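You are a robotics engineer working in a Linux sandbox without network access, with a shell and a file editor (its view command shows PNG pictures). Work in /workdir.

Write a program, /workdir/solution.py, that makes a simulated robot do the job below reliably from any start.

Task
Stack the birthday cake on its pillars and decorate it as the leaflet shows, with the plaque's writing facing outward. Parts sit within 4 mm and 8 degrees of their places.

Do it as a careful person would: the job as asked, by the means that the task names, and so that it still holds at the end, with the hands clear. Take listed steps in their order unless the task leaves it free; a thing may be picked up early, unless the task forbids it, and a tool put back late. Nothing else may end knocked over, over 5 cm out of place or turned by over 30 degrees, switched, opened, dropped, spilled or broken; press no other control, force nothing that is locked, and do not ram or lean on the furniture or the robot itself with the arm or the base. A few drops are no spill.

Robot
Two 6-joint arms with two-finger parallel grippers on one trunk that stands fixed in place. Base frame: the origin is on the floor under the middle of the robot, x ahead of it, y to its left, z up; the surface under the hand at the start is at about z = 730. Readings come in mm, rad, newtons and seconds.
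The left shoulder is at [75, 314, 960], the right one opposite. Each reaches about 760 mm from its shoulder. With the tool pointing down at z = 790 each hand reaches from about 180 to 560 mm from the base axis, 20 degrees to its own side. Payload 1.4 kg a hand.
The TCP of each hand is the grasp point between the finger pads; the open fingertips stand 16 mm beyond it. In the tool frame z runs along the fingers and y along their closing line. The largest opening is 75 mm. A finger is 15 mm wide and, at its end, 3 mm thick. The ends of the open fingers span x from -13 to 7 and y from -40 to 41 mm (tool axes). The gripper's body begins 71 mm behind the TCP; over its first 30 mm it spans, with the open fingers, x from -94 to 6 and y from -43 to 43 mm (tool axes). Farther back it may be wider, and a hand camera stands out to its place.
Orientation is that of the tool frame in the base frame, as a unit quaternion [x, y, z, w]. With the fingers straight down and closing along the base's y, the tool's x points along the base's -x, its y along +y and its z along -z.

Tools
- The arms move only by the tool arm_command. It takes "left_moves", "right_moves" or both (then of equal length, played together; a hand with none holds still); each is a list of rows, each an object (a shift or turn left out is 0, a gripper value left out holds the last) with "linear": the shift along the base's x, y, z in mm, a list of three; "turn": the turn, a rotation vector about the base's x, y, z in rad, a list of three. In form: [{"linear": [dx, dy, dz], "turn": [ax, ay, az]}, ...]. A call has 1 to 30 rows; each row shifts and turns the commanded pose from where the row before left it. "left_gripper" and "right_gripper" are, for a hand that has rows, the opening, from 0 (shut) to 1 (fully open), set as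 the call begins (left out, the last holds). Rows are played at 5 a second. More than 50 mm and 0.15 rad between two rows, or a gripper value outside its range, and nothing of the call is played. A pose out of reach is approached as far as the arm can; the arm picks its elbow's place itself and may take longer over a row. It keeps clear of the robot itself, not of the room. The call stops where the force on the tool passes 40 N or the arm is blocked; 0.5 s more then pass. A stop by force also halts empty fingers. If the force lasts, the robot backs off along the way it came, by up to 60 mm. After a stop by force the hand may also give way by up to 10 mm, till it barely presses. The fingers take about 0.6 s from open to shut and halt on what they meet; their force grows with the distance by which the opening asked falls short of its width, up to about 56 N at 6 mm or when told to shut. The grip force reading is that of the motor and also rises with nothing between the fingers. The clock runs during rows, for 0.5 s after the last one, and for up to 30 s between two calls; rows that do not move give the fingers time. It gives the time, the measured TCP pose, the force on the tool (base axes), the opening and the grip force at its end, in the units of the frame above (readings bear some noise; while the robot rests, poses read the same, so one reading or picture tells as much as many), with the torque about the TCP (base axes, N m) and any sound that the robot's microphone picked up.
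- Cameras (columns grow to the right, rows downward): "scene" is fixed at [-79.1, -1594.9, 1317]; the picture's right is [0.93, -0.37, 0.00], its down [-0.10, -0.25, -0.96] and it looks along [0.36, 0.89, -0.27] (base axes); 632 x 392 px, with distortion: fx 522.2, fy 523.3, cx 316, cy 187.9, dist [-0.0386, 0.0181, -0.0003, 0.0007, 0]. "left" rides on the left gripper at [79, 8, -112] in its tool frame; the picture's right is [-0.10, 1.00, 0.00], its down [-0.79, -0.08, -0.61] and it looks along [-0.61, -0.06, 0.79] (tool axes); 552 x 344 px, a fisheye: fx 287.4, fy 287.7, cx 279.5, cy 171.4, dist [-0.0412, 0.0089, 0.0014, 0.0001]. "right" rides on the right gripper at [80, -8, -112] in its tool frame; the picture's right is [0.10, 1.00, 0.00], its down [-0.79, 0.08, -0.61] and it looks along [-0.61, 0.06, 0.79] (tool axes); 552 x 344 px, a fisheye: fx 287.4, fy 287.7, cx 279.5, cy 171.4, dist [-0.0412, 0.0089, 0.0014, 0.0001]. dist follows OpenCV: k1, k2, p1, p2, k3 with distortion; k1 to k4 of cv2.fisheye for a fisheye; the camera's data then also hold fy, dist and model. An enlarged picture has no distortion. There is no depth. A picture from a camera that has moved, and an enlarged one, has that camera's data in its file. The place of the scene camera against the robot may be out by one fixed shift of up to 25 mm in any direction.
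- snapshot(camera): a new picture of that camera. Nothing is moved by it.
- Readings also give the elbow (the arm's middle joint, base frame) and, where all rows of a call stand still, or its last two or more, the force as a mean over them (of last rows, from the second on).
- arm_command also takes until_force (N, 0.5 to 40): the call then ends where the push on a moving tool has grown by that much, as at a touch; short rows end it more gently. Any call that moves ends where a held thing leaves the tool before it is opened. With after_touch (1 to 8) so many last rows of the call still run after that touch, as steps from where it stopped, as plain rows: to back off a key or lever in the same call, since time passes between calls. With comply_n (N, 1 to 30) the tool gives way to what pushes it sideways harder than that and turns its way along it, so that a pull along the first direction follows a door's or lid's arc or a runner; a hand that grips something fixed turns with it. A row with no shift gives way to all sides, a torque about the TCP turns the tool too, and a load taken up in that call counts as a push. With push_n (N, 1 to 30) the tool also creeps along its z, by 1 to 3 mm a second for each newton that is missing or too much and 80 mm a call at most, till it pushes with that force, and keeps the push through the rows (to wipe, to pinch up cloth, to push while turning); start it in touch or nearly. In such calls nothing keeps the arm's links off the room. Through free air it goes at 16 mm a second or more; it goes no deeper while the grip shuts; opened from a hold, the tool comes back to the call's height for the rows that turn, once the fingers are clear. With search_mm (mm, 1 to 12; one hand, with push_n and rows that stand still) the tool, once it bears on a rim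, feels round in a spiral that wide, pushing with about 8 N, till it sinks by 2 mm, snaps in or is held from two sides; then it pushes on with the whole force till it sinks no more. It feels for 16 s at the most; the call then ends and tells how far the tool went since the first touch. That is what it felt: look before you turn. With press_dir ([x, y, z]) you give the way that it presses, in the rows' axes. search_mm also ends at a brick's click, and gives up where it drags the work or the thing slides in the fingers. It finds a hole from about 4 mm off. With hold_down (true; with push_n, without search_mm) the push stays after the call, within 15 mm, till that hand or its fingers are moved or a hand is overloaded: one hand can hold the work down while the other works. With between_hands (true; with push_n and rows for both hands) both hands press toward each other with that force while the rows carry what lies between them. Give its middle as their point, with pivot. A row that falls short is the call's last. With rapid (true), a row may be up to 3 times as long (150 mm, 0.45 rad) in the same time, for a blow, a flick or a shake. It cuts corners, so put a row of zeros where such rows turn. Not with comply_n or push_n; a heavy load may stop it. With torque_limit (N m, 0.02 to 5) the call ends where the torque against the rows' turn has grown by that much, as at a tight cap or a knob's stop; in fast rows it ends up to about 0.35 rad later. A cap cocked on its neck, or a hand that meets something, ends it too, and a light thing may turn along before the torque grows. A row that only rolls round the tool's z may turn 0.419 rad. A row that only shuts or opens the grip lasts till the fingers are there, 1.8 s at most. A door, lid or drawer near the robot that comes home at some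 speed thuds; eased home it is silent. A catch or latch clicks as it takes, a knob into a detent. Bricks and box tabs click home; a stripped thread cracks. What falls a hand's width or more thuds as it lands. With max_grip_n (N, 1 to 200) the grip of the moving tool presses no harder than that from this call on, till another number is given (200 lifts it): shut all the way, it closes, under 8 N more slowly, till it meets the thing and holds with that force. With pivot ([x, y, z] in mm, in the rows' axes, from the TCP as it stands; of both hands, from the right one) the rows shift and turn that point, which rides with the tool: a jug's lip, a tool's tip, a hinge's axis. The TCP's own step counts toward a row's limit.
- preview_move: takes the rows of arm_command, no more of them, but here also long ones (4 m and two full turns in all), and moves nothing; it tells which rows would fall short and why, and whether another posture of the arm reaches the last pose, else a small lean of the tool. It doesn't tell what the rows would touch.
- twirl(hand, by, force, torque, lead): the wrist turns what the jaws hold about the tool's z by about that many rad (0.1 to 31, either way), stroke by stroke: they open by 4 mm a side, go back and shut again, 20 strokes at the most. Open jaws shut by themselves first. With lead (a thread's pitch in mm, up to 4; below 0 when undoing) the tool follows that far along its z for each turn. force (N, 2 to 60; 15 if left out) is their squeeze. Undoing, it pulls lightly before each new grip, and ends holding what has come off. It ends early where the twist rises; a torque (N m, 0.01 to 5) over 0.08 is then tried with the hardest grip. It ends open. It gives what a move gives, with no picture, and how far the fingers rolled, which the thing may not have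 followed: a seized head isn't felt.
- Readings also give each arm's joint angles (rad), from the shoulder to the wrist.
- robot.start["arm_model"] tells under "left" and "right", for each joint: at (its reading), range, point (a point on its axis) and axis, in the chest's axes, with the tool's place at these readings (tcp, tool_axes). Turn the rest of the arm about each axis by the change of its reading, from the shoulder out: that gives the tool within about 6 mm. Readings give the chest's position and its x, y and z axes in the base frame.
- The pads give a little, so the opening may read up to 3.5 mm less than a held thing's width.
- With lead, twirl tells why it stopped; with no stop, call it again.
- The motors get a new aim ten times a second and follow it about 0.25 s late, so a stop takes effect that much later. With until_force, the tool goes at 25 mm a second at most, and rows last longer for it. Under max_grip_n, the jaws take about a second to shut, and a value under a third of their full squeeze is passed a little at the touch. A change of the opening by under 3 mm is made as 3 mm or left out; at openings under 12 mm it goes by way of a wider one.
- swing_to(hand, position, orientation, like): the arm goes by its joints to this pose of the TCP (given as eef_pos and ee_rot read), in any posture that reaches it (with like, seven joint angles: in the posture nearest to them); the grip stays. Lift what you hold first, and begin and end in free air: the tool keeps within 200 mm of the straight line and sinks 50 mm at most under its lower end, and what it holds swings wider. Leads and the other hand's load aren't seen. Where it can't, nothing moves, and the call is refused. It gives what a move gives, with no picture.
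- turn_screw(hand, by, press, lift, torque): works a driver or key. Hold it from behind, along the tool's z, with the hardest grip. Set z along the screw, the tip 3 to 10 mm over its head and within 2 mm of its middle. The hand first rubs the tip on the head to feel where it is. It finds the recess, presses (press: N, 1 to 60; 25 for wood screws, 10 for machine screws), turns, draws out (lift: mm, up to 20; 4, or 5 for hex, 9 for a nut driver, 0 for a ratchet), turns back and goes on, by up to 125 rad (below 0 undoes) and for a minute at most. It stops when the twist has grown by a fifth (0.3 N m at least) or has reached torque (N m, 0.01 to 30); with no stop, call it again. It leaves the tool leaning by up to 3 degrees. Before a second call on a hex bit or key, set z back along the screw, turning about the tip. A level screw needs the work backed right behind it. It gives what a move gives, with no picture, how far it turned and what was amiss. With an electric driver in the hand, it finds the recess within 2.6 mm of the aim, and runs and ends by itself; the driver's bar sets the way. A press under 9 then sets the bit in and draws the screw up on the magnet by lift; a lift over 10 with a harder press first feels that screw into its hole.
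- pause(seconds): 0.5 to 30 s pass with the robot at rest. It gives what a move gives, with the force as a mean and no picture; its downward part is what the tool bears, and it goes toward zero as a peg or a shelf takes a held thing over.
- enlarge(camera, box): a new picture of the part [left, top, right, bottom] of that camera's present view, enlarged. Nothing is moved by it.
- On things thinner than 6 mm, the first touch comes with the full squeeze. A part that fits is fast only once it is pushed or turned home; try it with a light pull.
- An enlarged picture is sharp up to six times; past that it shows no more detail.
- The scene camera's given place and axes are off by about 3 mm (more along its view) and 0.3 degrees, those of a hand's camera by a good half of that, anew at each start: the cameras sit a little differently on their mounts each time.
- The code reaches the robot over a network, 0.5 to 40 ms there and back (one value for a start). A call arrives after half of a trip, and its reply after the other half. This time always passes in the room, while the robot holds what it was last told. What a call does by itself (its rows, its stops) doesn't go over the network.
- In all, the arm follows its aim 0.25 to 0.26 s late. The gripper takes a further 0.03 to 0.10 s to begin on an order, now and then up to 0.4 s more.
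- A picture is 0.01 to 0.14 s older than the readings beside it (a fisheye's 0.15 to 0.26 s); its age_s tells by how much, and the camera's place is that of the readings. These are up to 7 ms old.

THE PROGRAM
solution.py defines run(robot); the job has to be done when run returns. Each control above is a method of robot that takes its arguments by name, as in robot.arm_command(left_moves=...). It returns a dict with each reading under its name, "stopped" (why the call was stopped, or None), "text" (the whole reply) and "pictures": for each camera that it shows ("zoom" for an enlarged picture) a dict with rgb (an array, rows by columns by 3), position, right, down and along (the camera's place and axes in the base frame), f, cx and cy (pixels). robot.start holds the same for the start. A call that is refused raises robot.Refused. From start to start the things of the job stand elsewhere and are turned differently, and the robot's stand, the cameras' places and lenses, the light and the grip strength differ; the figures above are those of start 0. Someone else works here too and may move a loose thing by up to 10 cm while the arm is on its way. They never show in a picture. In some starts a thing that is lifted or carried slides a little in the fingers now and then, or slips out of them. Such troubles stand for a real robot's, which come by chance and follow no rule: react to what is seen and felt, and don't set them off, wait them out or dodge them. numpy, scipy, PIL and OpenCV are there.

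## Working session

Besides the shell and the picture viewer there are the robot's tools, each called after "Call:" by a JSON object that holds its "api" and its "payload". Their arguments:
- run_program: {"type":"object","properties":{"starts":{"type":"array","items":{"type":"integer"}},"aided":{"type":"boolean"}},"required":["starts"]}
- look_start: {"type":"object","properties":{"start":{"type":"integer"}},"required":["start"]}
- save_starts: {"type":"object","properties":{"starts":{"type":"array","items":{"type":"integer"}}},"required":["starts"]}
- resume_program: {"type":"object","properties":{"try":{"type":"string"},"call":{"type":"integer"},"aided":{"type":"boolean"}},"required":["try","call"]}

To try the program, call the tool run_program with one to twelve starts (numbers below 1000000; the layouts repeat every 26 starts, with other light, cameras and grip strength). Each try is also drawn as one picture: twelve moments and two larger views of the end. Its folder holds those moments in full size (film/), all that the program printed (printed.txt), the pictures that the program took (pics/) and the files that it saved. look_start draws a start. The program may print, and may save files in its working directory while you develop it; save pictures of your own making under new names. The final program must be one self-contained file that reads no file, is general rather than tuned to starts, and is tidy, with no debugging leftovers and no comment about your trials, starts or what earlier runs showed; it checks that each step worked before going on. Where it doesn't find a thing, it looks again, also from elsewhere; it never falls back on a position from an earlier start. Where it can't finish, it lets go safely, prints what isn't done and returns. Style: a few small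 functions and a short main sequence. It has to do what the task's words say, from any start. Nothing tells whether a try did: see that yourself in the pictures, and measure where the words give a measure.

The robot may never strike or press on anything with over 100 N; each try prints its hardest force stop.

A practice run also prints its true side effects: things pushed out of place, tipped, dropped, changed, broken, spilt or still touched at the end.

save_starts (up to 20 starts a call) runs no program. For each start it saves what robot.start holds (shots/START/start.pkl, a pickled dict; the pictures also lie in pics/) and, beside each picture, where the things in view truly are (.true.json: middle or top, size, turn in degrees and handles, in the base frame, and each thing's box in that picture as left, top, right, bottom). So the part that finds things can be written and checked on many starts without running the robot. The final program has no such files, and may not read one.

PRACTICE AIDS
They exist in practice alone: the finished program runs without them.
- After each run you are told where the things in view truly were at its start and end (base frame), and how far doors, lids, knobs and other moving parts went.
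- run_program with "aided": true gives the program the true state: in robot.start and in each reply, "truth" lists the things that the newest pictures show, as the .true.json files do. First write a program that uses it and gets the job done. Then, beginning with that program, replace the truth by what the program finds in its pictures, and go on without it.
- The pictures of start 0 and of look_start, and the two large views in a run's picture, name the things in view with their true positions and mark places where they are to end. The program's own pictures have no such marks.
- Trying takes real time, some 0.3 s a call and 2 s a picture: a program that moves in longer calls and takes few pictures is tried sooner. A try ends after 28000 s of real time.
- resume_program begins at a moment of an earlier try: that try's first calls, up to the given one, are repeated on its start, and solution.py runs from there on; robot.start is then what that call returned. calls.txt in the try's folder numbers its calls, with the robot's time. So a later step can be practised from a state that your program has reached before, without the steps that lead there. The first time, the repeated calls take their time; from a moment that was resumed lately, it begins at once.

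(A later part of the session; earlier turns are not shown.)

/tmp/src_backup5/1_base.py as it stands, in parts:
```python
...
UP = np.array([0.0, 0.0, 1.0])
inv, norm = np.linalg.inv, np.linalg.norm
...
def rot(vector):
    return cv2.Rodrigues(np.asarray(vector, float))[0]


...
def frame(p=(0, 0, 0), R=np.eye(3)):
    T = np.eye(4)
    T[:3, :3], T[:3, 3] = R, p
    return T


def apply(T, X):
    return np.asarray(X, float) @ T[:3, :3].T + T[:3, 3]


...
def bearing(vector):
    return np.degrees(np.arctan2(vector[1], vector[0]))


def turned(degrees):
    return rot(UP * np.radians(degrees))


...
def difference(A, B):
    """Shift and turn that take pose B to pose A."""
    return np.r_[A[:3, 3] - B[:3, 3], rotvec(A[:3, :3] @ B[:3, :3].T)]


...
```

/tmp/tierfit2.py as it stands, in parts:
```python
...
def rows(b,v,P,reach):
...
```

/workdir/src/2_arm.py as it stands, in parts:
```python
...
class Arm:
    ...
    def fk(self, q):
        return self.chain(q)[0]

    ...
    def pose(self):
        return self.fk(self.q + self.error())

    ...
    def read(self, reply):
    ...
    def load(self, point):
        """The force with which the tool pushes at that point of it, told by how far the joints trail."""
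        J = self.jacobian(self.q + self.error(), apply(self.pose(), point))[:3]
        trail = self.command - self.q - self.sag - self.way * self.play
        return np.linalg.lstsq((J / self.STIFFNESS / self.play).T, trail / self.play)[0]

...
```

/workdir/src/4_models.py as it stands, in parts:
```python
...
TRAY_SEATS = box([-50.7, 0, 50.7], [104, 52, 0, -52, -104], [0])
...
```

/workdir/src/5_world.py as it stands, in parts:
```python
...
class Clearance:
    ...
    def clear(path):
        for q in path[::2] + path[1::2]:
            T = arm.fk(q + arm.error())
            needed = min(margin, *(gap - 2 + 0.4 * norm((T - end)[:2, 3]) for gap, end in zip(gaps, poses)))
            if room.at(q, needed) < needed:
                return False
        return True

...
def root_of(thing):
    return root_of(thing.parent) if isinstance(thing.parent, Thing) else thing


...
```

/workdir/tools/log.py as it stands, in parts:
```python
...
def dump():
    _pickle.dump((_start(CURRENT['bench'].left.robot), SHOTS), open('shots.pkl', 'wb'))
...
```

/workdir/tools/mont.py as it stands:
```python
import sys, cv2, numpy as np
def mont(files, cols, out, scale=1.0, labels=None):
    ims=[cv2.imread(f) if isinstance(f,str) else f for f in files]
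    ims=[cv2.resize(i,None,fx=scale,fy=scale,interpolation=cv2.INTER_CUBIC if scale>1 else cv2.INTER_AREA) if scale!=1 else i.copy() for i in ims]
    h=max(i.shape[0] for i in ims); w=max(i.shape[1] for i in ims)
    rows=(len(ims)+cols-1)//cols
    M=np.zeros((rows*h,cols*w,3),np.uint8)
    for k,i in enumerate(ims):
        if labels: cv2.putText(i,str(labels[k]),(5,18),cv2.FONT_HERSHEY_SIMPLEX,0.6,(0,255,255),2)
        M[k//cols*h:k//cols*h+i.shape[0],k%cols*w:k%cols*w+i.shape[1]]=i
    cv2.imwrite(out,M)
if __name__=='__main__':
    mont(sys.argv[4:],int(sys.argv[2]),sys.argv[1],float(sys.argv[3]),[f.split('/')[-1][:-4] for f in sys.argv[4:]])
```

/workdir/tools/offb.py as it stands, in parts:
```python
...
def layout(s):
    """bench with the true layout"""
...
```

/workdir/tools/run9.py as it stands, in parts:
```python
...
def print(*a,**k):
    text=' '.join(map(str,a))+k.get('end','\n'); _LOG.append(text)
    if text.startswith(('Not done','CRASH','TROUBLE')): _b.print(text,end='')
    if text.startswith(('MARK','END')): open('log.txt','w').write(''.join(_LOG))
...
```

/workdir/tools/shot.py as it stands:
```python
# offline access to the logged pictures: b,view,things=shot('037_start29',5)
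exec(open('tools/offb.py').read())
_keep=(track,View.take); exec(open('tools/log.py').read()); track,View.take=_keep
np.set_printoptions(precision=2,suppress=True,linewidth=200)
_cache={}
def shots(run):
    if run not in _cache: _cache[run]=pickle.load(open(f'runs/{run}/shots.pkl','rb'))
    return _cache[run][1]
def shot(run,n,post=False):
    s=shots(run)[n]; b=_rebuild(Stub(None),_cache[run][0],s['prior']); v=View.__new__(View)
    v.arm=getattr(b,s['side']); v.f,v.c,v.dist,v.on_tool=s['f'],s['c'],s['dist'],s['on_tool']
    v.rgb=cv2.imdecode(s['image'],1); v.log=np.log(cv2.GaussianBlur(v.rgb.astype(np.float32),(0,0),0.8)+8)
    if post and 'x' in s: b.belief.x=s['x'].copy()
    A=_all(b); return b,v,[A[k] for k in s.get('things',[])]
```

```bash
cd /workdir && cat > /tmp/a.py <<'EOF'
exec(open('tools/shot.py').read())
import re,json
def truetray(s):
    P=[];
    for c in ('scene','right','left'):
        T=[t for t in json.load(open(f'shots/{s}/pics/000_{c}.true.json'))['things'] if any(k in t['name'] for k in ('rose','crown','candle'))]
        if len(T)>len(P): P=T
    X=np.array([t['centre'][:2] for t in P]); t=layout(s).tray.pose(); S=apply(t,TRAY_SEATS)[:,:2]
    k=norm(X[:,None]-S,axis=2).argmin(1); A=TRAY_SEATS[k,:2]; a,x=A-A.mean(0),X-X.mean(0)
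    ang=np.arctan2((a[:,0]*x[:,1]-a[:,1]*x[:,0]).sum(),(a*x).sum()); R=rot(UP*ang)
    return frame(np.r_[X.mean(0),762]-R@np.r_[A.mean(0),0],R)
END={'045_start78':(319,-65,-6),'045_start80':(319,-68,-2),'045_start81':(311,-62,-5)}
out={}
for run in ['045_start79','044_start76','044_start70','045_start80','045_start81','045_start78','044_start57','044_start8']:
    s=int(run.split('start')[1])%26; S=shots(run); t=layout(s); tt=truetray(s); rows=[]
    for n in range(len(S)):
        if 'things' not in S[n]: continue
        b,v,th=shot(run,n,True); a=v.arm; f=S[n]['fits']
        if not f or np.mean(list(f.values()))<0.55: continue
        roots={root_of(x) for x in th if root_of(x).parent is None}
        if len(roots)!=1: continue
        r=roots.pop(); rows.append(dict(n=n,side=a.side,root=r.name,q=a.q,rel=inv(r.pose())@a.pose(),pose=r.pose(),stacked=b.tier.parent is b.cake,zoom=v.dist is None))
    out[run]=dict(rows=rows,tray=tt,cake=t.cake.pose(),stand=t.stand.pose(),start=_cache[run][0]); _cache.clear()
pickle.dump(out,open('/tmp/rel.pkl','wb'))
EOF
OMP_NUM_THREADS=1 python3 /tmp/a.py; cat > /tmp/b.py <<'EOF'
exec(open('tools/shot.py').read())
np.set_printoptions(precision=1)
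D=pickle.load(open('/tmp/rel.pkl','rb'))
for run in ['045_start79','044_start76']:
    d=D[run]; b,_,_=shot(run,0); print(run)
    for r in d['rows']:
        a=getattr(b,r['side'])
        if r['root']=='tray' or (r['root']=='stand' and r['n']<148 and run=='045_start79') or r['root']=='large tier' and r['n']<13:
            T=d[{'large tier':'cake'}.get(r['root'],r['root'])]@r['rel']; e=difference(T,a.fk(r['q']))
            print(r['n'],r['side'][0],r['root'][:5],r['q'].round(2),a.fk(r['q'])[:3,3].round(0),'err',e[:3],np.degrees(e[3:]))
EOF
OMP_NUM_THREADS=1 python3 /tmp/b.py
```

```text
045_start79
0 l tray [0.  0.1 1.7 1.1 1.6 0. ] [376. 293. 988.] err [ 7.9 -2.6 11.5] [-0.  -3.2 -2.1]
1 l large [ 0.5  0.6  1.   1.2  1.6 -0. ] [ 455.   73. 1004.] err [-6.6 -9.5 10.3] [-2.6 -3.8 -1.5]
2 r large [0.5 0.5 1.  1.2 1.6 0. ] [ 464.  -95. 1023.] err [  0.8 -12.7  -8.8] [-3.2  3.8  0. ]
3 r stand [0.1 0.1 1.6 1.1 1.6 0. ] [ 395. -277. 1020.] err [-0.8 -0.  -7.9] [-1.3  5.2 -0.1]
9 r large [ 0.4  0.8  1.1  0.7  1.5 -0. ] [562. -65. 928.] err [ -0.6  -6.8 -11. ] [-3.1  4.2  0.1]
10 r large [ 0.4  0.8  1.1  0.7  1.5 -0. ] [564. -63. 930.] err [  0.3  -8.  -12.3] [-3.1  4.3 -0.2]
11 r large [ 0.4  0.8  1.2  0.6  1.5 -0. ] [557. -66. 900.] err [ -0.5  -7.6 -13.2] [-3.3  4.4 -0.1]
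12 r large [ 0.4  0.8  0.9  0.9  1.5 -0. ] [559. -65. 923.] err [-0.6 -8.4 -9.2] [-3.3  4.2 -0.1]
54 l tray [-0.   0.5  1.9  0.4  1.6 -0. ] [457. 300. 819.] err [0.1 2.1 9.1] [-0.3 -5.1 -2.2]
55 l tray [0.  0.6 1.9 0.4 1.6 0.1] [470. 292. 795.] err [-0.7  1.5  8.2] [-0.5 -5.  -2.1]
56 l tray [0.  0.6 1.9 0.3 1.6 0. ] [470. 292. 778.] err [0.1 1.4 8.6] [-0.5 -5.1 -2.1]
71 l tray [0.  0.8 1.4 0.9 1.6 0. ] [473. 296. 809.] err [-0.3  1.7  0.8] [-1.4 -5.2 -1.9]
72 l tray [0.  0.8 1.4 0.9 1.6 0.1] [474. 293. 809.] err [-0.3  1.7  1. ] [-1.4 -5.2 -1.9]
73 l tray [0.  0.8 1.4 0.9 1.6 0.1] [469. 291. 787.] err [0.2 1.5 0.5] [-1.5 -5.3 -1.6]
74 l tray [0.  0.8 1.4 0.9 1.6 0.1] [468. 292. 807.] err [-0.7  1.2  0.1] [-1.5 -5.1 -1.8]
75 l tray [0.  0.5 1.8 0.5 1.6 0.1] [469. 292. 818.] err [-0.2  1.9  8.3] [-0.6 -5.3 -2.1]
76 l tray [0.  0.6 1.8 0.4 1.6 0.1] [470. 291. 797.] err [0.1 1.6 8.5] [-0.6 -5.3 -2.1]
77 l tray [0.  0.6 1.9 0.3 1.6 0. ] [468. 291. 775.] err [0.1 1.2 8.4] [-0.7 -5.2 -2.2]
84 l tray [-0.2  0.6  1.6  0.5  1.6  0.1] [494. 388. 822.] err [-0.7  4.   8.6] [ 0.6 -5.4 -2.4]
85 l tray [-0.2  0.7  1.7  0.5  1.6  0. ] [492. 389. 797.] err [-0.5  5.7  8.5] [ 0.7 -5.4 -2.2]
86 l tray [-0.2  0.7  1.7  0.4  1.6  0. ] [490. 388. 777.] err [-0.6  5.8  8.4] [ 0.7 -5.3 -2.2]
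92 l tray [ 0.   0.7  1.5  0.6  1.5 -0.2] [516. 280. 824.] err [-0.7 -0.5  7.6] [-0.6 -5.5 -2.3]
93 l tray [ 0.   0.8  1.5  0.5  1.5 -0.2] [519. 283. 796.] err [-0.2 -0.3  7.7] [-0.5 -5.5 -2.3]
94 l tray [ 0.   0.8  1.6  0.5  1.5 -0.2] [519. 283. 775.] err [0.  0.1 7.7] [-0.6 -5.5 -2.2]
99 l tray [0.3 0.5 2.  0.3 1.6 0. ] [451. 197. 820.] err [-1.3 -4.9  9.6] [-1.3 -5.  -2.5]
100 l tray [0.3 0.5 2.  0.2 1.6 0. ] [449. 196. 795.] err [-1.2 -4.  10. ] [-1.3 -5.1 -2.4]
101 l tray [0.3 0.6 2.  0.1 1.6 0. ] [448. 197. 774.] err [-1.4 -4.1 10.6] [-1.3 -5.  -2.3]
107 l tray [ 0.1  0.4  2.2 -0.   1.6  0.1] [463. 244. 818.] err [-2.2 -2.4 14. ] [-0.5 -5.2 -2.4]
108 l tray [ 0.1  0.4  2.2 -0.1  1.6  0. ] [458. 244. 789.] err [-2.1 -2.5 13.9] [-0.5 -5.3 -2.4]
109 l tray [ 0.1  0.5  2.2 -0.2  1.6  0. ] [457. 245. 766.] err [-1.7 -2.5 14.5] [-0.5 -5.3 -2.4]
115 l tray [-0.1  0.6  1.8  0.5  1.6  0. ] [484. 341. 822.] err [-0.1  1.7  9. ] [ 0.  -5.3 -2.6]
116 l tray [-0.1  0.6  1.8  0.4  1.6  0. ] [480. 340. 797.] err [0.3 2.8 8.5] [-0.  -5.3 -2.5]
117 l tray [-0.1  0.7  1.8  0.3  1.6  0. ] [481. 340. 778.] err [0.3 3.  8.8] [ 0.  -5.3 -2.5]
124 l tray [-0.1  0.7  1.5  0.6  1.6  0.1] [530. 329. 826.] err [-0.9  1.9  8.2] [-0.1 -5.2 -2.5]
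125 l tray [-0.1  0.8  1.5  0.5  1.6  0. ] [533. 331. 797.] err [-0.4  2.   8.7] [-0.  -5.3 -2.4]
126 l tray [-0.1  0.8  1.5  0.5  1.6  0. ] [533. 331. 779.] err [-0.3  2.4  8.7] [-0.1 -5.2 -2.4]
147 r stand [-0.2  0.4  1.8  0.9  1.7  1.6] [ 433. -349.  879.] err [ 0.   8.  -4.5] [-0.4  5.2  0.2]
044_start76
0 l tray [0.  0.1 1.7 1.1 1.6 0. ] [375. 292. 994.] err [11.8  0.5 -1.1] [1.5 8.4 1.8]
1 l large [0.5 0.4 1.1 1.  1.6 0. ] [ 467.   67. 1044.] err [  5.   12.5 -11.6] [3.5 4.6 2.4]
2 r large [0.4 0.7 0.8 1.3 1.6 0. ] [ 495. -108. 1022.] err [-1.8 -2.  -1.1] [-0.8 -0.1  1.5]
9 r large [0.4 0.9 1.  0.3 1.6 0. ] [646. -67. 913.] err [-1.9 -0.6 -4.1] [-1.8  0.3  1.2]
10 r large [0.4 0.9 1.  0.4 1.6 0. ] [646. -69. 918.] err [-1.1 -1.6 -4.2] [-1.8  0.3  1.1]
11 r large [0.4 0.9 1.1 0.3 1.6 0. ] [646. -71. 905.] err [-0.7 -0.8 -2.2] [-1.8 -0.   1. ]
52 l tray [-0.2  0.1  2.4  0.1  1.5 -0. ] [387. 358. 835.] err [ 0.5 -4.6 -8.1] [-0.3  6.5  2.2]
53 l tray [-0.2  0.2  2.3  0.   1.6  0. ] [409. 363. 815.] err [-0.6 -4.8 -8.9] [-0.5  6.3  2.3]
54 l tray [-0.2  0.3  2.4 -0.1  1.6  0. ] [406. 363. 793.] err [-0.9 -5.2 -8. ] [-0.4  6.1  2.4]
60 l tray [0.1 0.3 2.1 0.2 1.6 0. ] [440. 262. 843.] err [ -0.4  -0.2 -10.8] [1.1 6.4 1.8]
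61 l tray [ 0.1  0.3  2.2  0.1  1.6 -0. ] [446. 262. 817.] err [ 0.1  0.4 -9.4] [1.1 5.9 1.9]
62 l tray [ 0.1  0.4  2.2 -0.   1.6 -0. ] [445. 261. 795.] err [-0.3  1.1 -8.8] [1.2 5.8 1.8]
67 l tray [-0.2  0.5  1.8  0.5  1.5 -0. ] [457. 381. 841.] err [-0.3 -8.  -6.3] [-0.   6.   1.9]
68 l tray [-0.2  0.5  1.9  0.4  1.5 -0. ] [455. 387. 812.] err [-0.7 -9.  -5.8] [-0.2  6.1  2. ]
69 l tray [-0.2  0.6  1.9  0.3  1.5 -0. ] [454. 386. 790.] err [-1.  -8.1 -4.8] [-0.1  6.1  1.9]
74 l tray [0.  0.6 1.7 0.5 1.6 0.2] [492. 279. 838.] err [-0.3 -1.  -6.5] [1.4 5.9 1.8]
75 l tray [0.  0.6 1.7 0.5 1.6 0.2] [494. 281. 812.] err [-0.8 -2.  -6.2] [1.3 5.9 1.7]
76 l tray [0.  0.7 1.7 0.4 1.6 0.2] [494. 282. 790.] err [-1.5 -1.4 -5.4] [1.4 6.  1.8]
81 l tray [-0.1  0.3  2.1  0.3  1.5 -0. ] [426. 313. 838.] err [-0.3 -3.2 -6.5] [0.9 6.3 2. ]
82 l tray [-0.1  0.3  2.2  0.2  1.5 -0. ] [427. 313. 812.] err [-0.4 -3.3 -6.7] [0.8 6.2 1.9]
83 l tray [-0.1  0.4  2.2  0.1  1.5 -0. ] [427. 313. 791.] err [-1.1 -2.5 -6.5] [0.8 6.1 2. ]
108 l tray [-0.1  0.3  2.2  0.2  1.5 -0.1] [426. 315. 821.] err [-0.1 -3.8 -7.7] [0.7 6.2 1.9]
109 l tray [-0.1  0.3  2.2  0.1  1.5 -0.1] [424. 314. 801.] err [-0.7 -4.  -6.9] [0.6 6.1 2. ]
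110 l tray [-0.1  0.3  2.2  0.2  1.5 -0.1] [427. 311. 825.] err [-1.3 -3.1 -9.4] [0.7 6.4 2.2]
111 l tray [-0.1  0.3  2.1  0.3  1.5 -0. ] [425. 313. 834.] err [-0.5 -1.  -6.2] [1.  6.2 2.3]
112 l tray [-0.   0.3  2.2  0.2  1.5 -0. ] [426. 310. 810.] err [-0.5 -0.8 -6.3] [1.  6.1 2.3]
113 l tray [-0.   0.4  2.2  0.1  1.5 -0. ] [425. 311. 790.] err [-0.8 -2.  -6.2] [0.8 5.9 2.1]
119 l tray [ 0.2  0.4  1.9  0.4  1.5 -0. ] [462. 212. 838.] err [-0.2  3.1 -9.8] [2.4 5.9 2. ]
120 l tray [ 0.2  0.5  1.9  0.3  1.5 -0. ] [466. 211. 816.] err [ 0.3  3.2 -8.1] [2.4 5.6 1.9]
121 l tray [ 0.2  0.5  2.   0.2  1.5 -0. ] [464. 210. 792.] err [-0.4  3.5 -7.1] [2.5 5.6 1.8]
127 l tray [-0.1  0.4  2.   0.2  1.5 -0. ] [473. 332. 839.] err [-0.1 -3.2 -9.5] [0.5 6.  2.3]
128 l tray [-0.1  0.4  2.   0.1  1.5 -0. ] [473. 331. 814.] err [-0.9 -2.8 -9.1] [0.5 6.1 2.4]
129 l tray [-0.1  0.5  2.1  0.   1.5 -0. ] [476. 332. 794.] err [-0.7 -3.6 -9.4] [0.5 6.  2.3]
180 l tray [0.2 0.5 1.9 0.2 1.7 0.2] [506. 232. 848.] err [  1.4   0.5 -11.8] [1.8 5.7 2.1]
181 l tray [0.2 0.5 1.9 0.1 1.7 0.2] [511. 232. 826.] err [  1.4   3.4 -11.6] [2.1 5.7 2.4]
182 l tray [0.2 0.6 1.9 0.  1.7 0.2] [512. 230. 799.] err [  0.6   4.  -11.1] [2.2 5.9 2.5]
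209 l tray [0.2 0.5 1.9 0.2 1.7 0.2] [509. 228. 829.] err [ -0.4   1.9 -13. ] [1.9 6.1 1.9]
210 l tray [0.2 0.5 1.9 0.1 1.7 0.3] [505. 228. 815.] err [  1.5   3.6 -10.1] [1.8 5.8 2.2]
212 l tray [ 0.2  0.4  2.1 -0.2  1.8  0.2] [504. 226. 829.] err [  3.    4.5 -16.3] [1.5 5.9 2.3]
213 l tray [ 0.2  0.4  2.2 -0.3  1.8  0.2] [503. 228. 829.] err [  3.6   3.1 -16.8] [1.3 5.8 2.2]
214 l tray [ 0.2  0.4  2.2 -0.3  1.8  0.2] [505. 228. 831.] err [  3.5   3.3 -17. ] [1.4 5.7 2.1]
215 l tray [ 0.2  0.5  2.4 -0.6  1.8  0.2] [502. 228. 817.] err [  5.8   3.7 -16. ] [1.3 5.1 2.3]
217 l tray [ 0.1  0.4  2.4 -0.8  1.6 -0. ] [499. 235. 831.] err [  5.   -0.7 -19. ] [0.4 5.8 2. ]
218 l tray [ 0.1  0.5  2.5 -0.9  1.6 -0. ] [499. 236. 819.] err [  7.    0.3 -18.6] [0.1 5.5 2.1]
219 l tray [-0.2  0.4  1.9  0.3  1.5 -0. ] [502. 402. 882.] err [  1.   -5.4 -12.6] [-0.7  5.8  2.3]
220 l tray [-0.2  0.4  1.9  0.2  1.5 -0. ] [504. 403. 860.] err [  0.9  -6.6 -12.7] [-0.7  5.8  2.3]
221 l tray [-0.2  0.5  2.   0.   1.5 -0. ] [501. 404. 810.] err [ -0.   -7.1 -12. ] [-0.7  5.9  2.3]
244 l tray [-0.2  0.4  2.1 -0.1  1.5 -0. ] [502. 404. 833.] err [  1.8  -8.7 -14.4] [-1.   5.9  2.3]
245 l tray [-0.2  0.4  2.1 -0.1  1.6 -0. ] [503. 405. 835.] err [  1.2  -8.2 -15.4] [-0.8  6.   2.3]
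246 l tray [-0.2  0.4  2.1 -0.2  1.5 -0. ] [502. 405. 826.] err [  3.2  -7.5 -13.8] [-0.8  5.6  2.4]
248 l tray [-0.2  0.4  2.1 -0.1  1.5 -0. ] [504. 403. 836.] err [  1.8  -6.4 -15.5] [-0.7  6.   2.5]
249 l tray [-0.2  0.4  2.1 -0.2  1.5 -0. ] [501. 403. 827.] err [  3.3  -7.1 -13.8] [-0.8  5.6  2.5]
251 l tray [-0.2  0.4  2.1 -0.2  1.5 -0. ] [501. 404. 835.] err [  2.   -8.3 -15.5] [-0.8  6.   2.6]
252 l tray [-0.2  0.4  2.2 -0.2  1.5 -0. ] [500. 404. 827.] err [  3.4  -8.3 -14.1] [-0.7  5.6  2.5]
253 l tray [-0.1  0.4  1.8  0.3  1.5 -0. ] [515. 352. 876.] err [  0.3  -2.9 -12.1] [0.3 6.1 2.7]
254 l tray [-0.1  0.5  1.9  0.2  1.5 -0. ] [521. 351. 856.] err [  0.2  -3.1 -12.3] [0.3 6.  2.7]
255 l tray [-0.1  0.6  1.9  0.1  1.5 -0. ] [521. 352. 810.] err [ -0.5  -3.9 -11.6] [0.3 6.  2.6]
279 l tray [-0.1  0.5  2.  -0.1  1.5 -0.1] [519. 354. 833.] err [  1.3  -6.8 -14.7] [-0.2  6.1  2.5]
280 l tray [-0.1  0.5  2.  -0.1  1.5 -0.1] [523. 355. 835.] err [  0.6  -6.  -15.8] [-0.1  6.2  2.5]
281 l tray [-0.1  0.5  2.1 -0.1  1.5 -0.1] [521. 355. 825.] err [  2.5  -5.9 -13.9] [-0.1  5.8  2.6]
283 l tray [-0.1  0.5  2.  -0.1  1.4 -0.1] [524. 355. 835.] err [  1.   -5.8 -15.4] [0.  6.2 2.7]
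284 l tray [-0.1  0.5  2.1 -0.2  1.4 -0.1] [520. 354. 825.] err [  2.4  -5.6 -13.7] [0.  5.8 2.7]
286 l tray [-0.1  0.5  2.  -0.1  1.4 -0.1] [524. 354. 836.] err [  1.1  -4.4 -15.6] [0.1 6.2 2.9]
287 l tray [-0.1  0.5  2.  -0.1  1.4 -0.1] [522. 354. 835.] err [  0.5  -5.1 -15.5] [0.1 6.3 2.8]
288 l tray [-0.1  0.5  2.1 -0.2  1.4 -0.1] [521. 353. 825.] err [  2.2  -5.1 -13.7] [0.1 5.9 2.9]
289 l tray [-0.   0.5  1.7  0.3  1.5 -0. ] [542. 302. 884.] err [ -0.    0.1 -13.2] [0.8 6.2 2.9]
290 l tray [-0.   0.5  1.8  0.2  1.5 -0. ] [542. 300. 858.] err [  0.5  -0.8 -13. ] [0.8 6.  2.7]
291 l tray [-0.   0.6  1.8  0.1  1.5 -0. ] [541. 302. 811.] err [ -0.4  -1.6 -12.3] [0.9 6.  2.6]
314 l tray [-0.   0.5  2.  -0.1  1.5 -0. ] [541. 302. 837.] err [  1.7  -2.1 -15.4] [0.6 6.  2.7]
315 l tray [-0.   0.5  2.  -0.2  1.5 -0. ] [544. 302. 829.] err [  2.8  -2.3 -14.4] [0.6 5.7 2.7]
317 l tray [-0.   0.5  2.1 -0.2  1.5 -0. ] [540. 302. 842.] err [  3.6  -3.2 -16.5] [0.5 5.9 2.6]
318 l tray [-0.   0.5  2.1 -0.4  1.5 -0. ] [534. 304. 820.] err [  3.2  -3.9 -16.1] [0.4 5.8 2.6]
319 l tray [-0.   0.4  2.  -0.1  1.5 -0. ] [535. 302. 873.] err [  2.3  -1.6 -19.9] [0.6 6.3 3.1]
320 l tray [-0.   0.5  1.7  0.3  1.5 -0. ] [540. 300. 885.] err [  0.8  -0.6 -13.1] [1.1 6.1 2.8]
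321 l tray [-0.   0.5  1.8  0.2  1.5 -0. ] [540. 301. 859.] err [  0.5  -1.8 -12.3] [1.  6.  2.6]
322 l tray [-0.   0.6  1.8  0.1  1.5 -0. ] [539. 302. 812.] err [ -0.7  -2.4 -11.9] [1.1 6.1 2.6]
327 l tray [ 0.2  0.5  1.7  0.3  1.5 -0. ] [530. 184. 883.] err [  1.2   1.8 -13.1] [2.  5.6 2. ]
328 l tray [ 0.2  0.5  1.7  0.3  1.5 -0. ] [533. 181. 859.] err [  1.3   3.  -13.3] [2.1 5.6 2.1]
329 l tray [ 0.2  0.6  1.8  0.1  1.5 -0. ] [533. 181. 813.] err [  0.6   4.4 -12.6] [2.1 5.7 2.2]
334 l tray [ 0.1  0.6  1.6  0.4  1.5 -0. ] [557. 253. 881.] err [  0.6  -1.7 -13. ] [1.2 5.9 2. ]
335 l tray [ 0.1  0.6  1.6  0.3  1.5 -0. ] [562. 252. 859.] err [  0.8  -0.4 -13.6] [1.2 5.9 2. ]
336 l tray [ 0.1  0.7  1.7  0.1  1.5 -0. ] [562. 251. 813.] err [  0.    0.6 -12.7] [1.3 5.9 2.1]
```

```bash
cd /workdir && cat > /tmp/b.py <<'EOF'
exec(open('tools/shot.py').read())
from scipy.optimize import least_squares
np.set_printoptions(precision=1)
D=pickle.load(open('/tmp/rel.pkl','rb')); fits=[]
for run,d in D.items():
    b,_,_=shot(run,0); _cache.clear()
    for side in ('left','right'):
        a=getattr(b,side); rows=[r for r in d['rows'] if r['side']==side and r['zoom']]
        # groups of pictures in which the thing stood still
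        groups=[]; 
        for r in rows:
            for g in groups:
                if g[0]['root']==r['root'] and norm((g[-1]['pose']-r['pose'])[:3,3])<2.5: g.append(r); break
            else: groups.append([r])
        groups=[g for g in groups if len(g)>=3]
        known=[d['tray'] if g[0]['root']=='tray' else d['cake'] if g[0]['root']=='large tier' and g[0]['n']<11 and side=='right' and run not in('044_start8',) else None for g in groups]
        def res(x,show=False):
            out=[]
            for k,g in enumerate(groups):
                y=x[9+4*k:13+4*k]; B=known[k] if known[k] is not None else g[0]['pose']
                B=frame(B[:3,3]*[1,1,0]+[y[0],y[1],{'tray':762,'large tier':820,'stand':785,'block':779,'small tier':B[2,3]}[g[0]['root']]+y[2]],rot(UP*y[3]/100)@turned(bearing(B[:3,0])))
                for r in g:
                    e=difference(B@r['rel'],frame(x[6:9])@a.fk(r['q']+x[:6]/1000)); out.append(np.r_[e[:3]/1.5,e[3:]/0.006]/np.sqrt(max(1,len(g)/10)))
                out.append(np.r_[y[:2]/(0.5 if known[k] is not None else 100),y[2]/(0.7 if g[0]['root']!='small tier' else 100),y[3]/(0.7 if known[k] is not None else 100),0,0])
            return np.r_[np.ravel(out),x[:6]/60,x[6:9]/30]
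        r=least_squares(res,np.zeros(9+4*len(groups)),loss='soft_l1'); sd=np.sqrt(np.diag(inv(r.jac.T@r.jac)))
        print(run,side[0],'off',np.degrees(r.x[:6]/1000),'shift',r.x[6:9],'sd',np.degrees(sd[:6]/1000),sd[6:9],'rms',np.std(r.fun).round(2))
        fits.append((a,r.x[:9],inv(r.jac.T@r.jac)[:9,:9]))
pickle.dump([(a.side,a.zero,a.points,a.axes,a.rest,x,C) for a,x,C in fits],open('/tmp/fits.pkl','wb'))
def res(q): return np.ravel([x[6:9]+(a.fk(np.r_[q,np.pi/2,0]+x[:6]/1000)-a.fk(np.r_[q,np.pi/2,0]))[:3,3] for a,x,C in fits if C[6,6]<100])
r=least_squares(res,[0.1,0.5,1.6,0.9],loss='soft_l1',f_scale=3); print(r.x.round(2).tolist(), fits[0][0].fk(np.r_[r.x,np.pi/2,0]).round(2)); print(r.fun.reshape(-1,3))
EOF
OMP_NUM_THREADS=1 timeout 570 python3 /tmp/b.py
```

```text
045_start79 l off [-0.4  0.7 -0.4 -5.5 -1.4 -2.3] shift [-23.3   0.5   6.5] sd [0.4 0.4 0.5 0.5 0.1 0.2] [1.6 3.1 2.6] rms 0.38
045_start79 r off [ 1.4 -0.   0.6  4.8  1.7  0.8] shift [22.6 -6.1 -1.8] sd [0.4 0.3 0.5 0.4 0.1 0.1] [2.3 3.9 2.1] rms 0.7
044_start76 l off [0.5 0.6 0.6 4.5 2.1 1.9] shift [23.7 -2.7  2.3] sd [0.3 0.3 0.4 0.4 0.1 0.1] [1.4 2.1 1.7] rms 0.42
044_start76 r off [ 0.2 -0.   0.3  0.6  0.3 -1.7] shift [1.4 0.3 0.4] sd [0.4 0.3 0.5 0.4 0.1 0.1] [2.3 4.6 2.2] rms 0.55
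044_start70 l off [-0.2  0.6  0.4  4.   1.1 -3.8] shift [22.5 -8.6  2.2] sd [0.2 0.2 0.4 0.4 0.1 0.1] [1.1 1.7 1.7] rms 0.5
044_start70 r off [-0.2 -0.4  0.7 -2.4  0.7 -0.6] shift [-3.3  3.7  1.6] sd [2.4 0.3 0.4 0.4 0.1 0.1] [21.6 23.4  1.9] rms 0.72
045_start80 l off [-0.1  0.9  0.2  1.8  0.1  2.7] shift [11.2  0.1  3.8] sd [0.3 0.3 0.4 0.4 0.1 0.1] [1.3 2.2 2.1] rms 0.59
045_start80 r off [-0.4 -0.1 -0.  -1.  -2.1  1. ] shift [-4.7 -4.3 -0.5] sd [0.5 0.3 0.7 0.6 0.1 0.2] [2.4 4.2 2.7] rms 0.58
045_start81 l off [ 0.7 -0.1  0.4  1.   0.8 -0.2] shift [6.2 1.2 0.4] sd [0.3 0.3 0.4 0.4 0.1 0.1] [1.2 2.9 2.2] rms 0.37
045_start81 r off [-0.1  0.3  0.4 -3.3 -1.7 -3.8] shift [-11.8  -4.9   4.2] sd [0.5 0.3 0.6 0.5 0.1 0.2] [2.3 4.5 2.2] rms 0.73
045_start78 l off [ 0.7  0.6  0.6 -1.9  1.7 -0.6] shift [-2.7 -0.7  5.5] sd [0.3 0.3 0.4 0.4 0.1 0.1] [1.4 2.4 2.1] rms 0.39
045_start78 r off [-0.1 -0.3  0.8 -1.3 -0.6 -1.4] shift [-2.1 -0.   1.8] sd [0.4 0.2 0.5 0.4 0.1 0.2] [2.2 4.  1.8] rms 0.97
044_start57 l off [ 0.5  0.5  0.7 -0.5  1.8 -2.2] shift [ 4.1 -4.5  6.3] sd [0.3 0.3 0.4 0.4 0.1 0.1] [1.3 2.7 2. ] rms 0.47
044_start57 r off [ 0.5 -0.3  1.1 -0.2  0.4 -2.5] shift [ 2.4 -0.7  1.9] sd [0.4 0.3 0.6 0.6 0.1 0.2] [2.4 4.2 2.6] rms 0.59
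044_start8 l off [ 0.3  0.9  0.7 -0.3  1.1  2.5] shift [ 5.4 -0.   8.6] sd [0.3 0.3 0.5 0.4 0.1 0.1] [1.5 2.3 2.2] rms 0.42
044_start8 r off [ 0.4 -0.1  0.5 -0.2 -1.8  0.8] shift [ 0.1 -2.1  0.3] sd [2.6 0.2 0.5 0.5 0.1 0.2] [22.5 23.8  2.1] rms 0.68
[0.04, 0.85, 1.35, 0.9] [[ -1.    0.    0.  476.1]
 [  0.    1.   -0.  283. ]
 [ -0.    0.   -1.  797.6]
 [  0.    0.    0.    1. ]]
[[ 0.   0.5  0.3]
 [-1.  -2.1  0.3]
 [-0.5 -0.5 -0.1]
 [-2.4 -0.6  0. ]
 [ 1.8 -0.1  0. ]
 [-0.1 -0.4 -1.6]
 [-0.1 -0.2 -0.3]
 [ 0.  -0.8  0.3]
 [-1.2 -2.8 -1.1]
 [ 0.1 -0.4 -1.6]
 [-0.3 -0.   0.3]
 [ 0.6 -0.7  0.1]
 [-2.1 -0.3  0.2]
 [ 0.2 -0.7  0.1]]
```

```bash
cd /workdir/runs && python3 ../tools/mont.py /tmp/m.png 4 0.6 045_start78/ov_028.jpg 045_start78/ov_029.jpg 045_start78/ov_030.jpg 045_start78/ov_031.jpg 045_start81/ov_014.jpg 045_start81/ov_015.jpg 045_start81/ov_016.jpg 045_start81/ov_017.jpg; sed -n 1,45p 045_start78/log.txt | grep -E 'drag|STEP|TROU' ; sed -n 1,45p 045_start81/log.txt | grep -E 'drag|STEP|TROU'; cd ..; cat > /tmp/a.py <<'EOF'
exec(open('tools/shot.py').read())
for run,ns in (('045_start78',[28,29,30,31]),('045_start81',[14,15,16,17])):
  for n in ns:
    b,v,th=shot(run,n,False); b2,_,_=shot(run,n,True)
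    print(n,v.arm.side[0],'cake',b.cake.pose()[:3,3].round(0),round(bearing(b.cake.pose()[:3,0])),b2.cake.pose()[:3,3].round(0),round(bearing(b2.cake.pose()[:3,0])),v.arm.pose()[:3,3],shots(run)[n]['fits'])
EOF
OMP_NUM_THREADS=1 python3 /tmp/a.py
```

```text
STEP finding the things
STEP pillar 1
STEP drawing the cake nearer by pillar 1
[15]   drag [-80.   5.   0.] [-67.    2.5  -0. ] [-6.9  0.7 -1.8] [510. -41. -18.] [512.3 -38.9] -15
[16]   drag [-15.   0.   0.] [-9.3 -1.1 -0. ] [-7.5  0.  -0.9] [504. -41. -16.] [504.5 -40.6] -16
STEP pillar 2
STEP drawing the cake nearer by pillar 2
TROUBLE Moved('the large tier is not where it was')
[35]   drag [-75.   0.   0.] [-67.5   1.4   0. ] [-7.3 -0.5 -0.5] [398. -29.  10.] [400.3 -29.4] 6
[36]   drag [-15.  -5.   0.] [-17.1  -7.   -0. ] [-6.9 -2.6 -0.1] [386. -34.  11.] [386.1 -33.8] 9
STEP pillar 3
STEP finding the things
STEP pillar 1
STEP drawing the cake nearer by pillar 1
TROUBLE Moved('the large tier is not where it was')
[21]   drag [-80.   5.   0.] [-68.    3.3  -0. ] [-7.3  0.3 -0.4] [511. -41. -20.] [514.1 -38.3] -16
[22]   drag [-20.   0.   0.] [-15.5  -0.4   0. ] [-7.7 -0.1 -0.6] [500. -40. -18.] [500.5 -40.3] -18
STEP pillar 2
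STEP drawing the cake nearer by pillar 2
[35]   drag [-90.  -5.   0.] [-72.7  -3.7   0. ] [-6.6 -0.6 -0.8] [444. -39.  -1.] [444.5 -44.3] -4
[36]   drag [-20.   5.   0.] [-12.3   5.7   0. ] [-7.2  1.4 -0.4] [434. -38.  -2.] [434.5 -33.5] -4
STEP pillar 3
28 r cake [507. -41. 820.] -18 [507. -41. 820.] -18 [496.21   8.74 874.04] {1: np.float64(1.0), 6: np.float64(0.900709219858156), 30: np.float64(0.8387096774193549), 31: np.float64(0.9259259259259259)}
29 r cake [449. -38. 820.] 0 [453. -37. 820.] -4 [425.43   5.24 868.18] {1: np.float64(0.4326923076923077), 5: np.float64(0.4338235294117647)}
30 r cake [449. -38. 820.] 0 [453. -38. 820.] -3 [428.22   3.81 912.99] {1: np.float64(0.625), 6: np.float64(0.7482014388489209), 30: np.float64(0.6944444444444444), 31: np.float64(0.9375)}
31 r cake [453. -38. 820.] -3 [455. -41. 820.] -6 [ 340.38 -115.34 1055.71] {1: np.float64(0.8007968127490039), 5: np.float64(0.7567567567567568), 6: np.float64(0.7222222222222222)}
14 r cake [621. -36. 820.] 4 [621. -36. 820.] 4 [597.32 -80.47 873.63] {1: np.float64(0.9285714285714286), 5: np.float64(0.9310344827586207), 30: np.float64(1.0), 31: np.float64(0.8518518518518519)}
15 r cake [564. -36. 820.] -12 [565. -36. 820.] -6 [532.25 -74.27 868.77] {1: np.float64(0.40703517587939697)}
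16 r cake [564. -36. 820.] -12 [568. -35. 820.] -6 [536.14 -76.32 911.85] {1: np.float64(0.9694656488549618), 5: np.float64(0.9041095890410958), 30: np.float64(0.9696969696969697), 31: np.float64(0.9333333333333333)}
17 r cake [568. -35. 820.] -6 [569. -37. 820.] -6 [ 413.93 -116.38 1027.18] {1: np.float64(0.8015267175572519), 5: np.float64(0.8235294117647058)}
```

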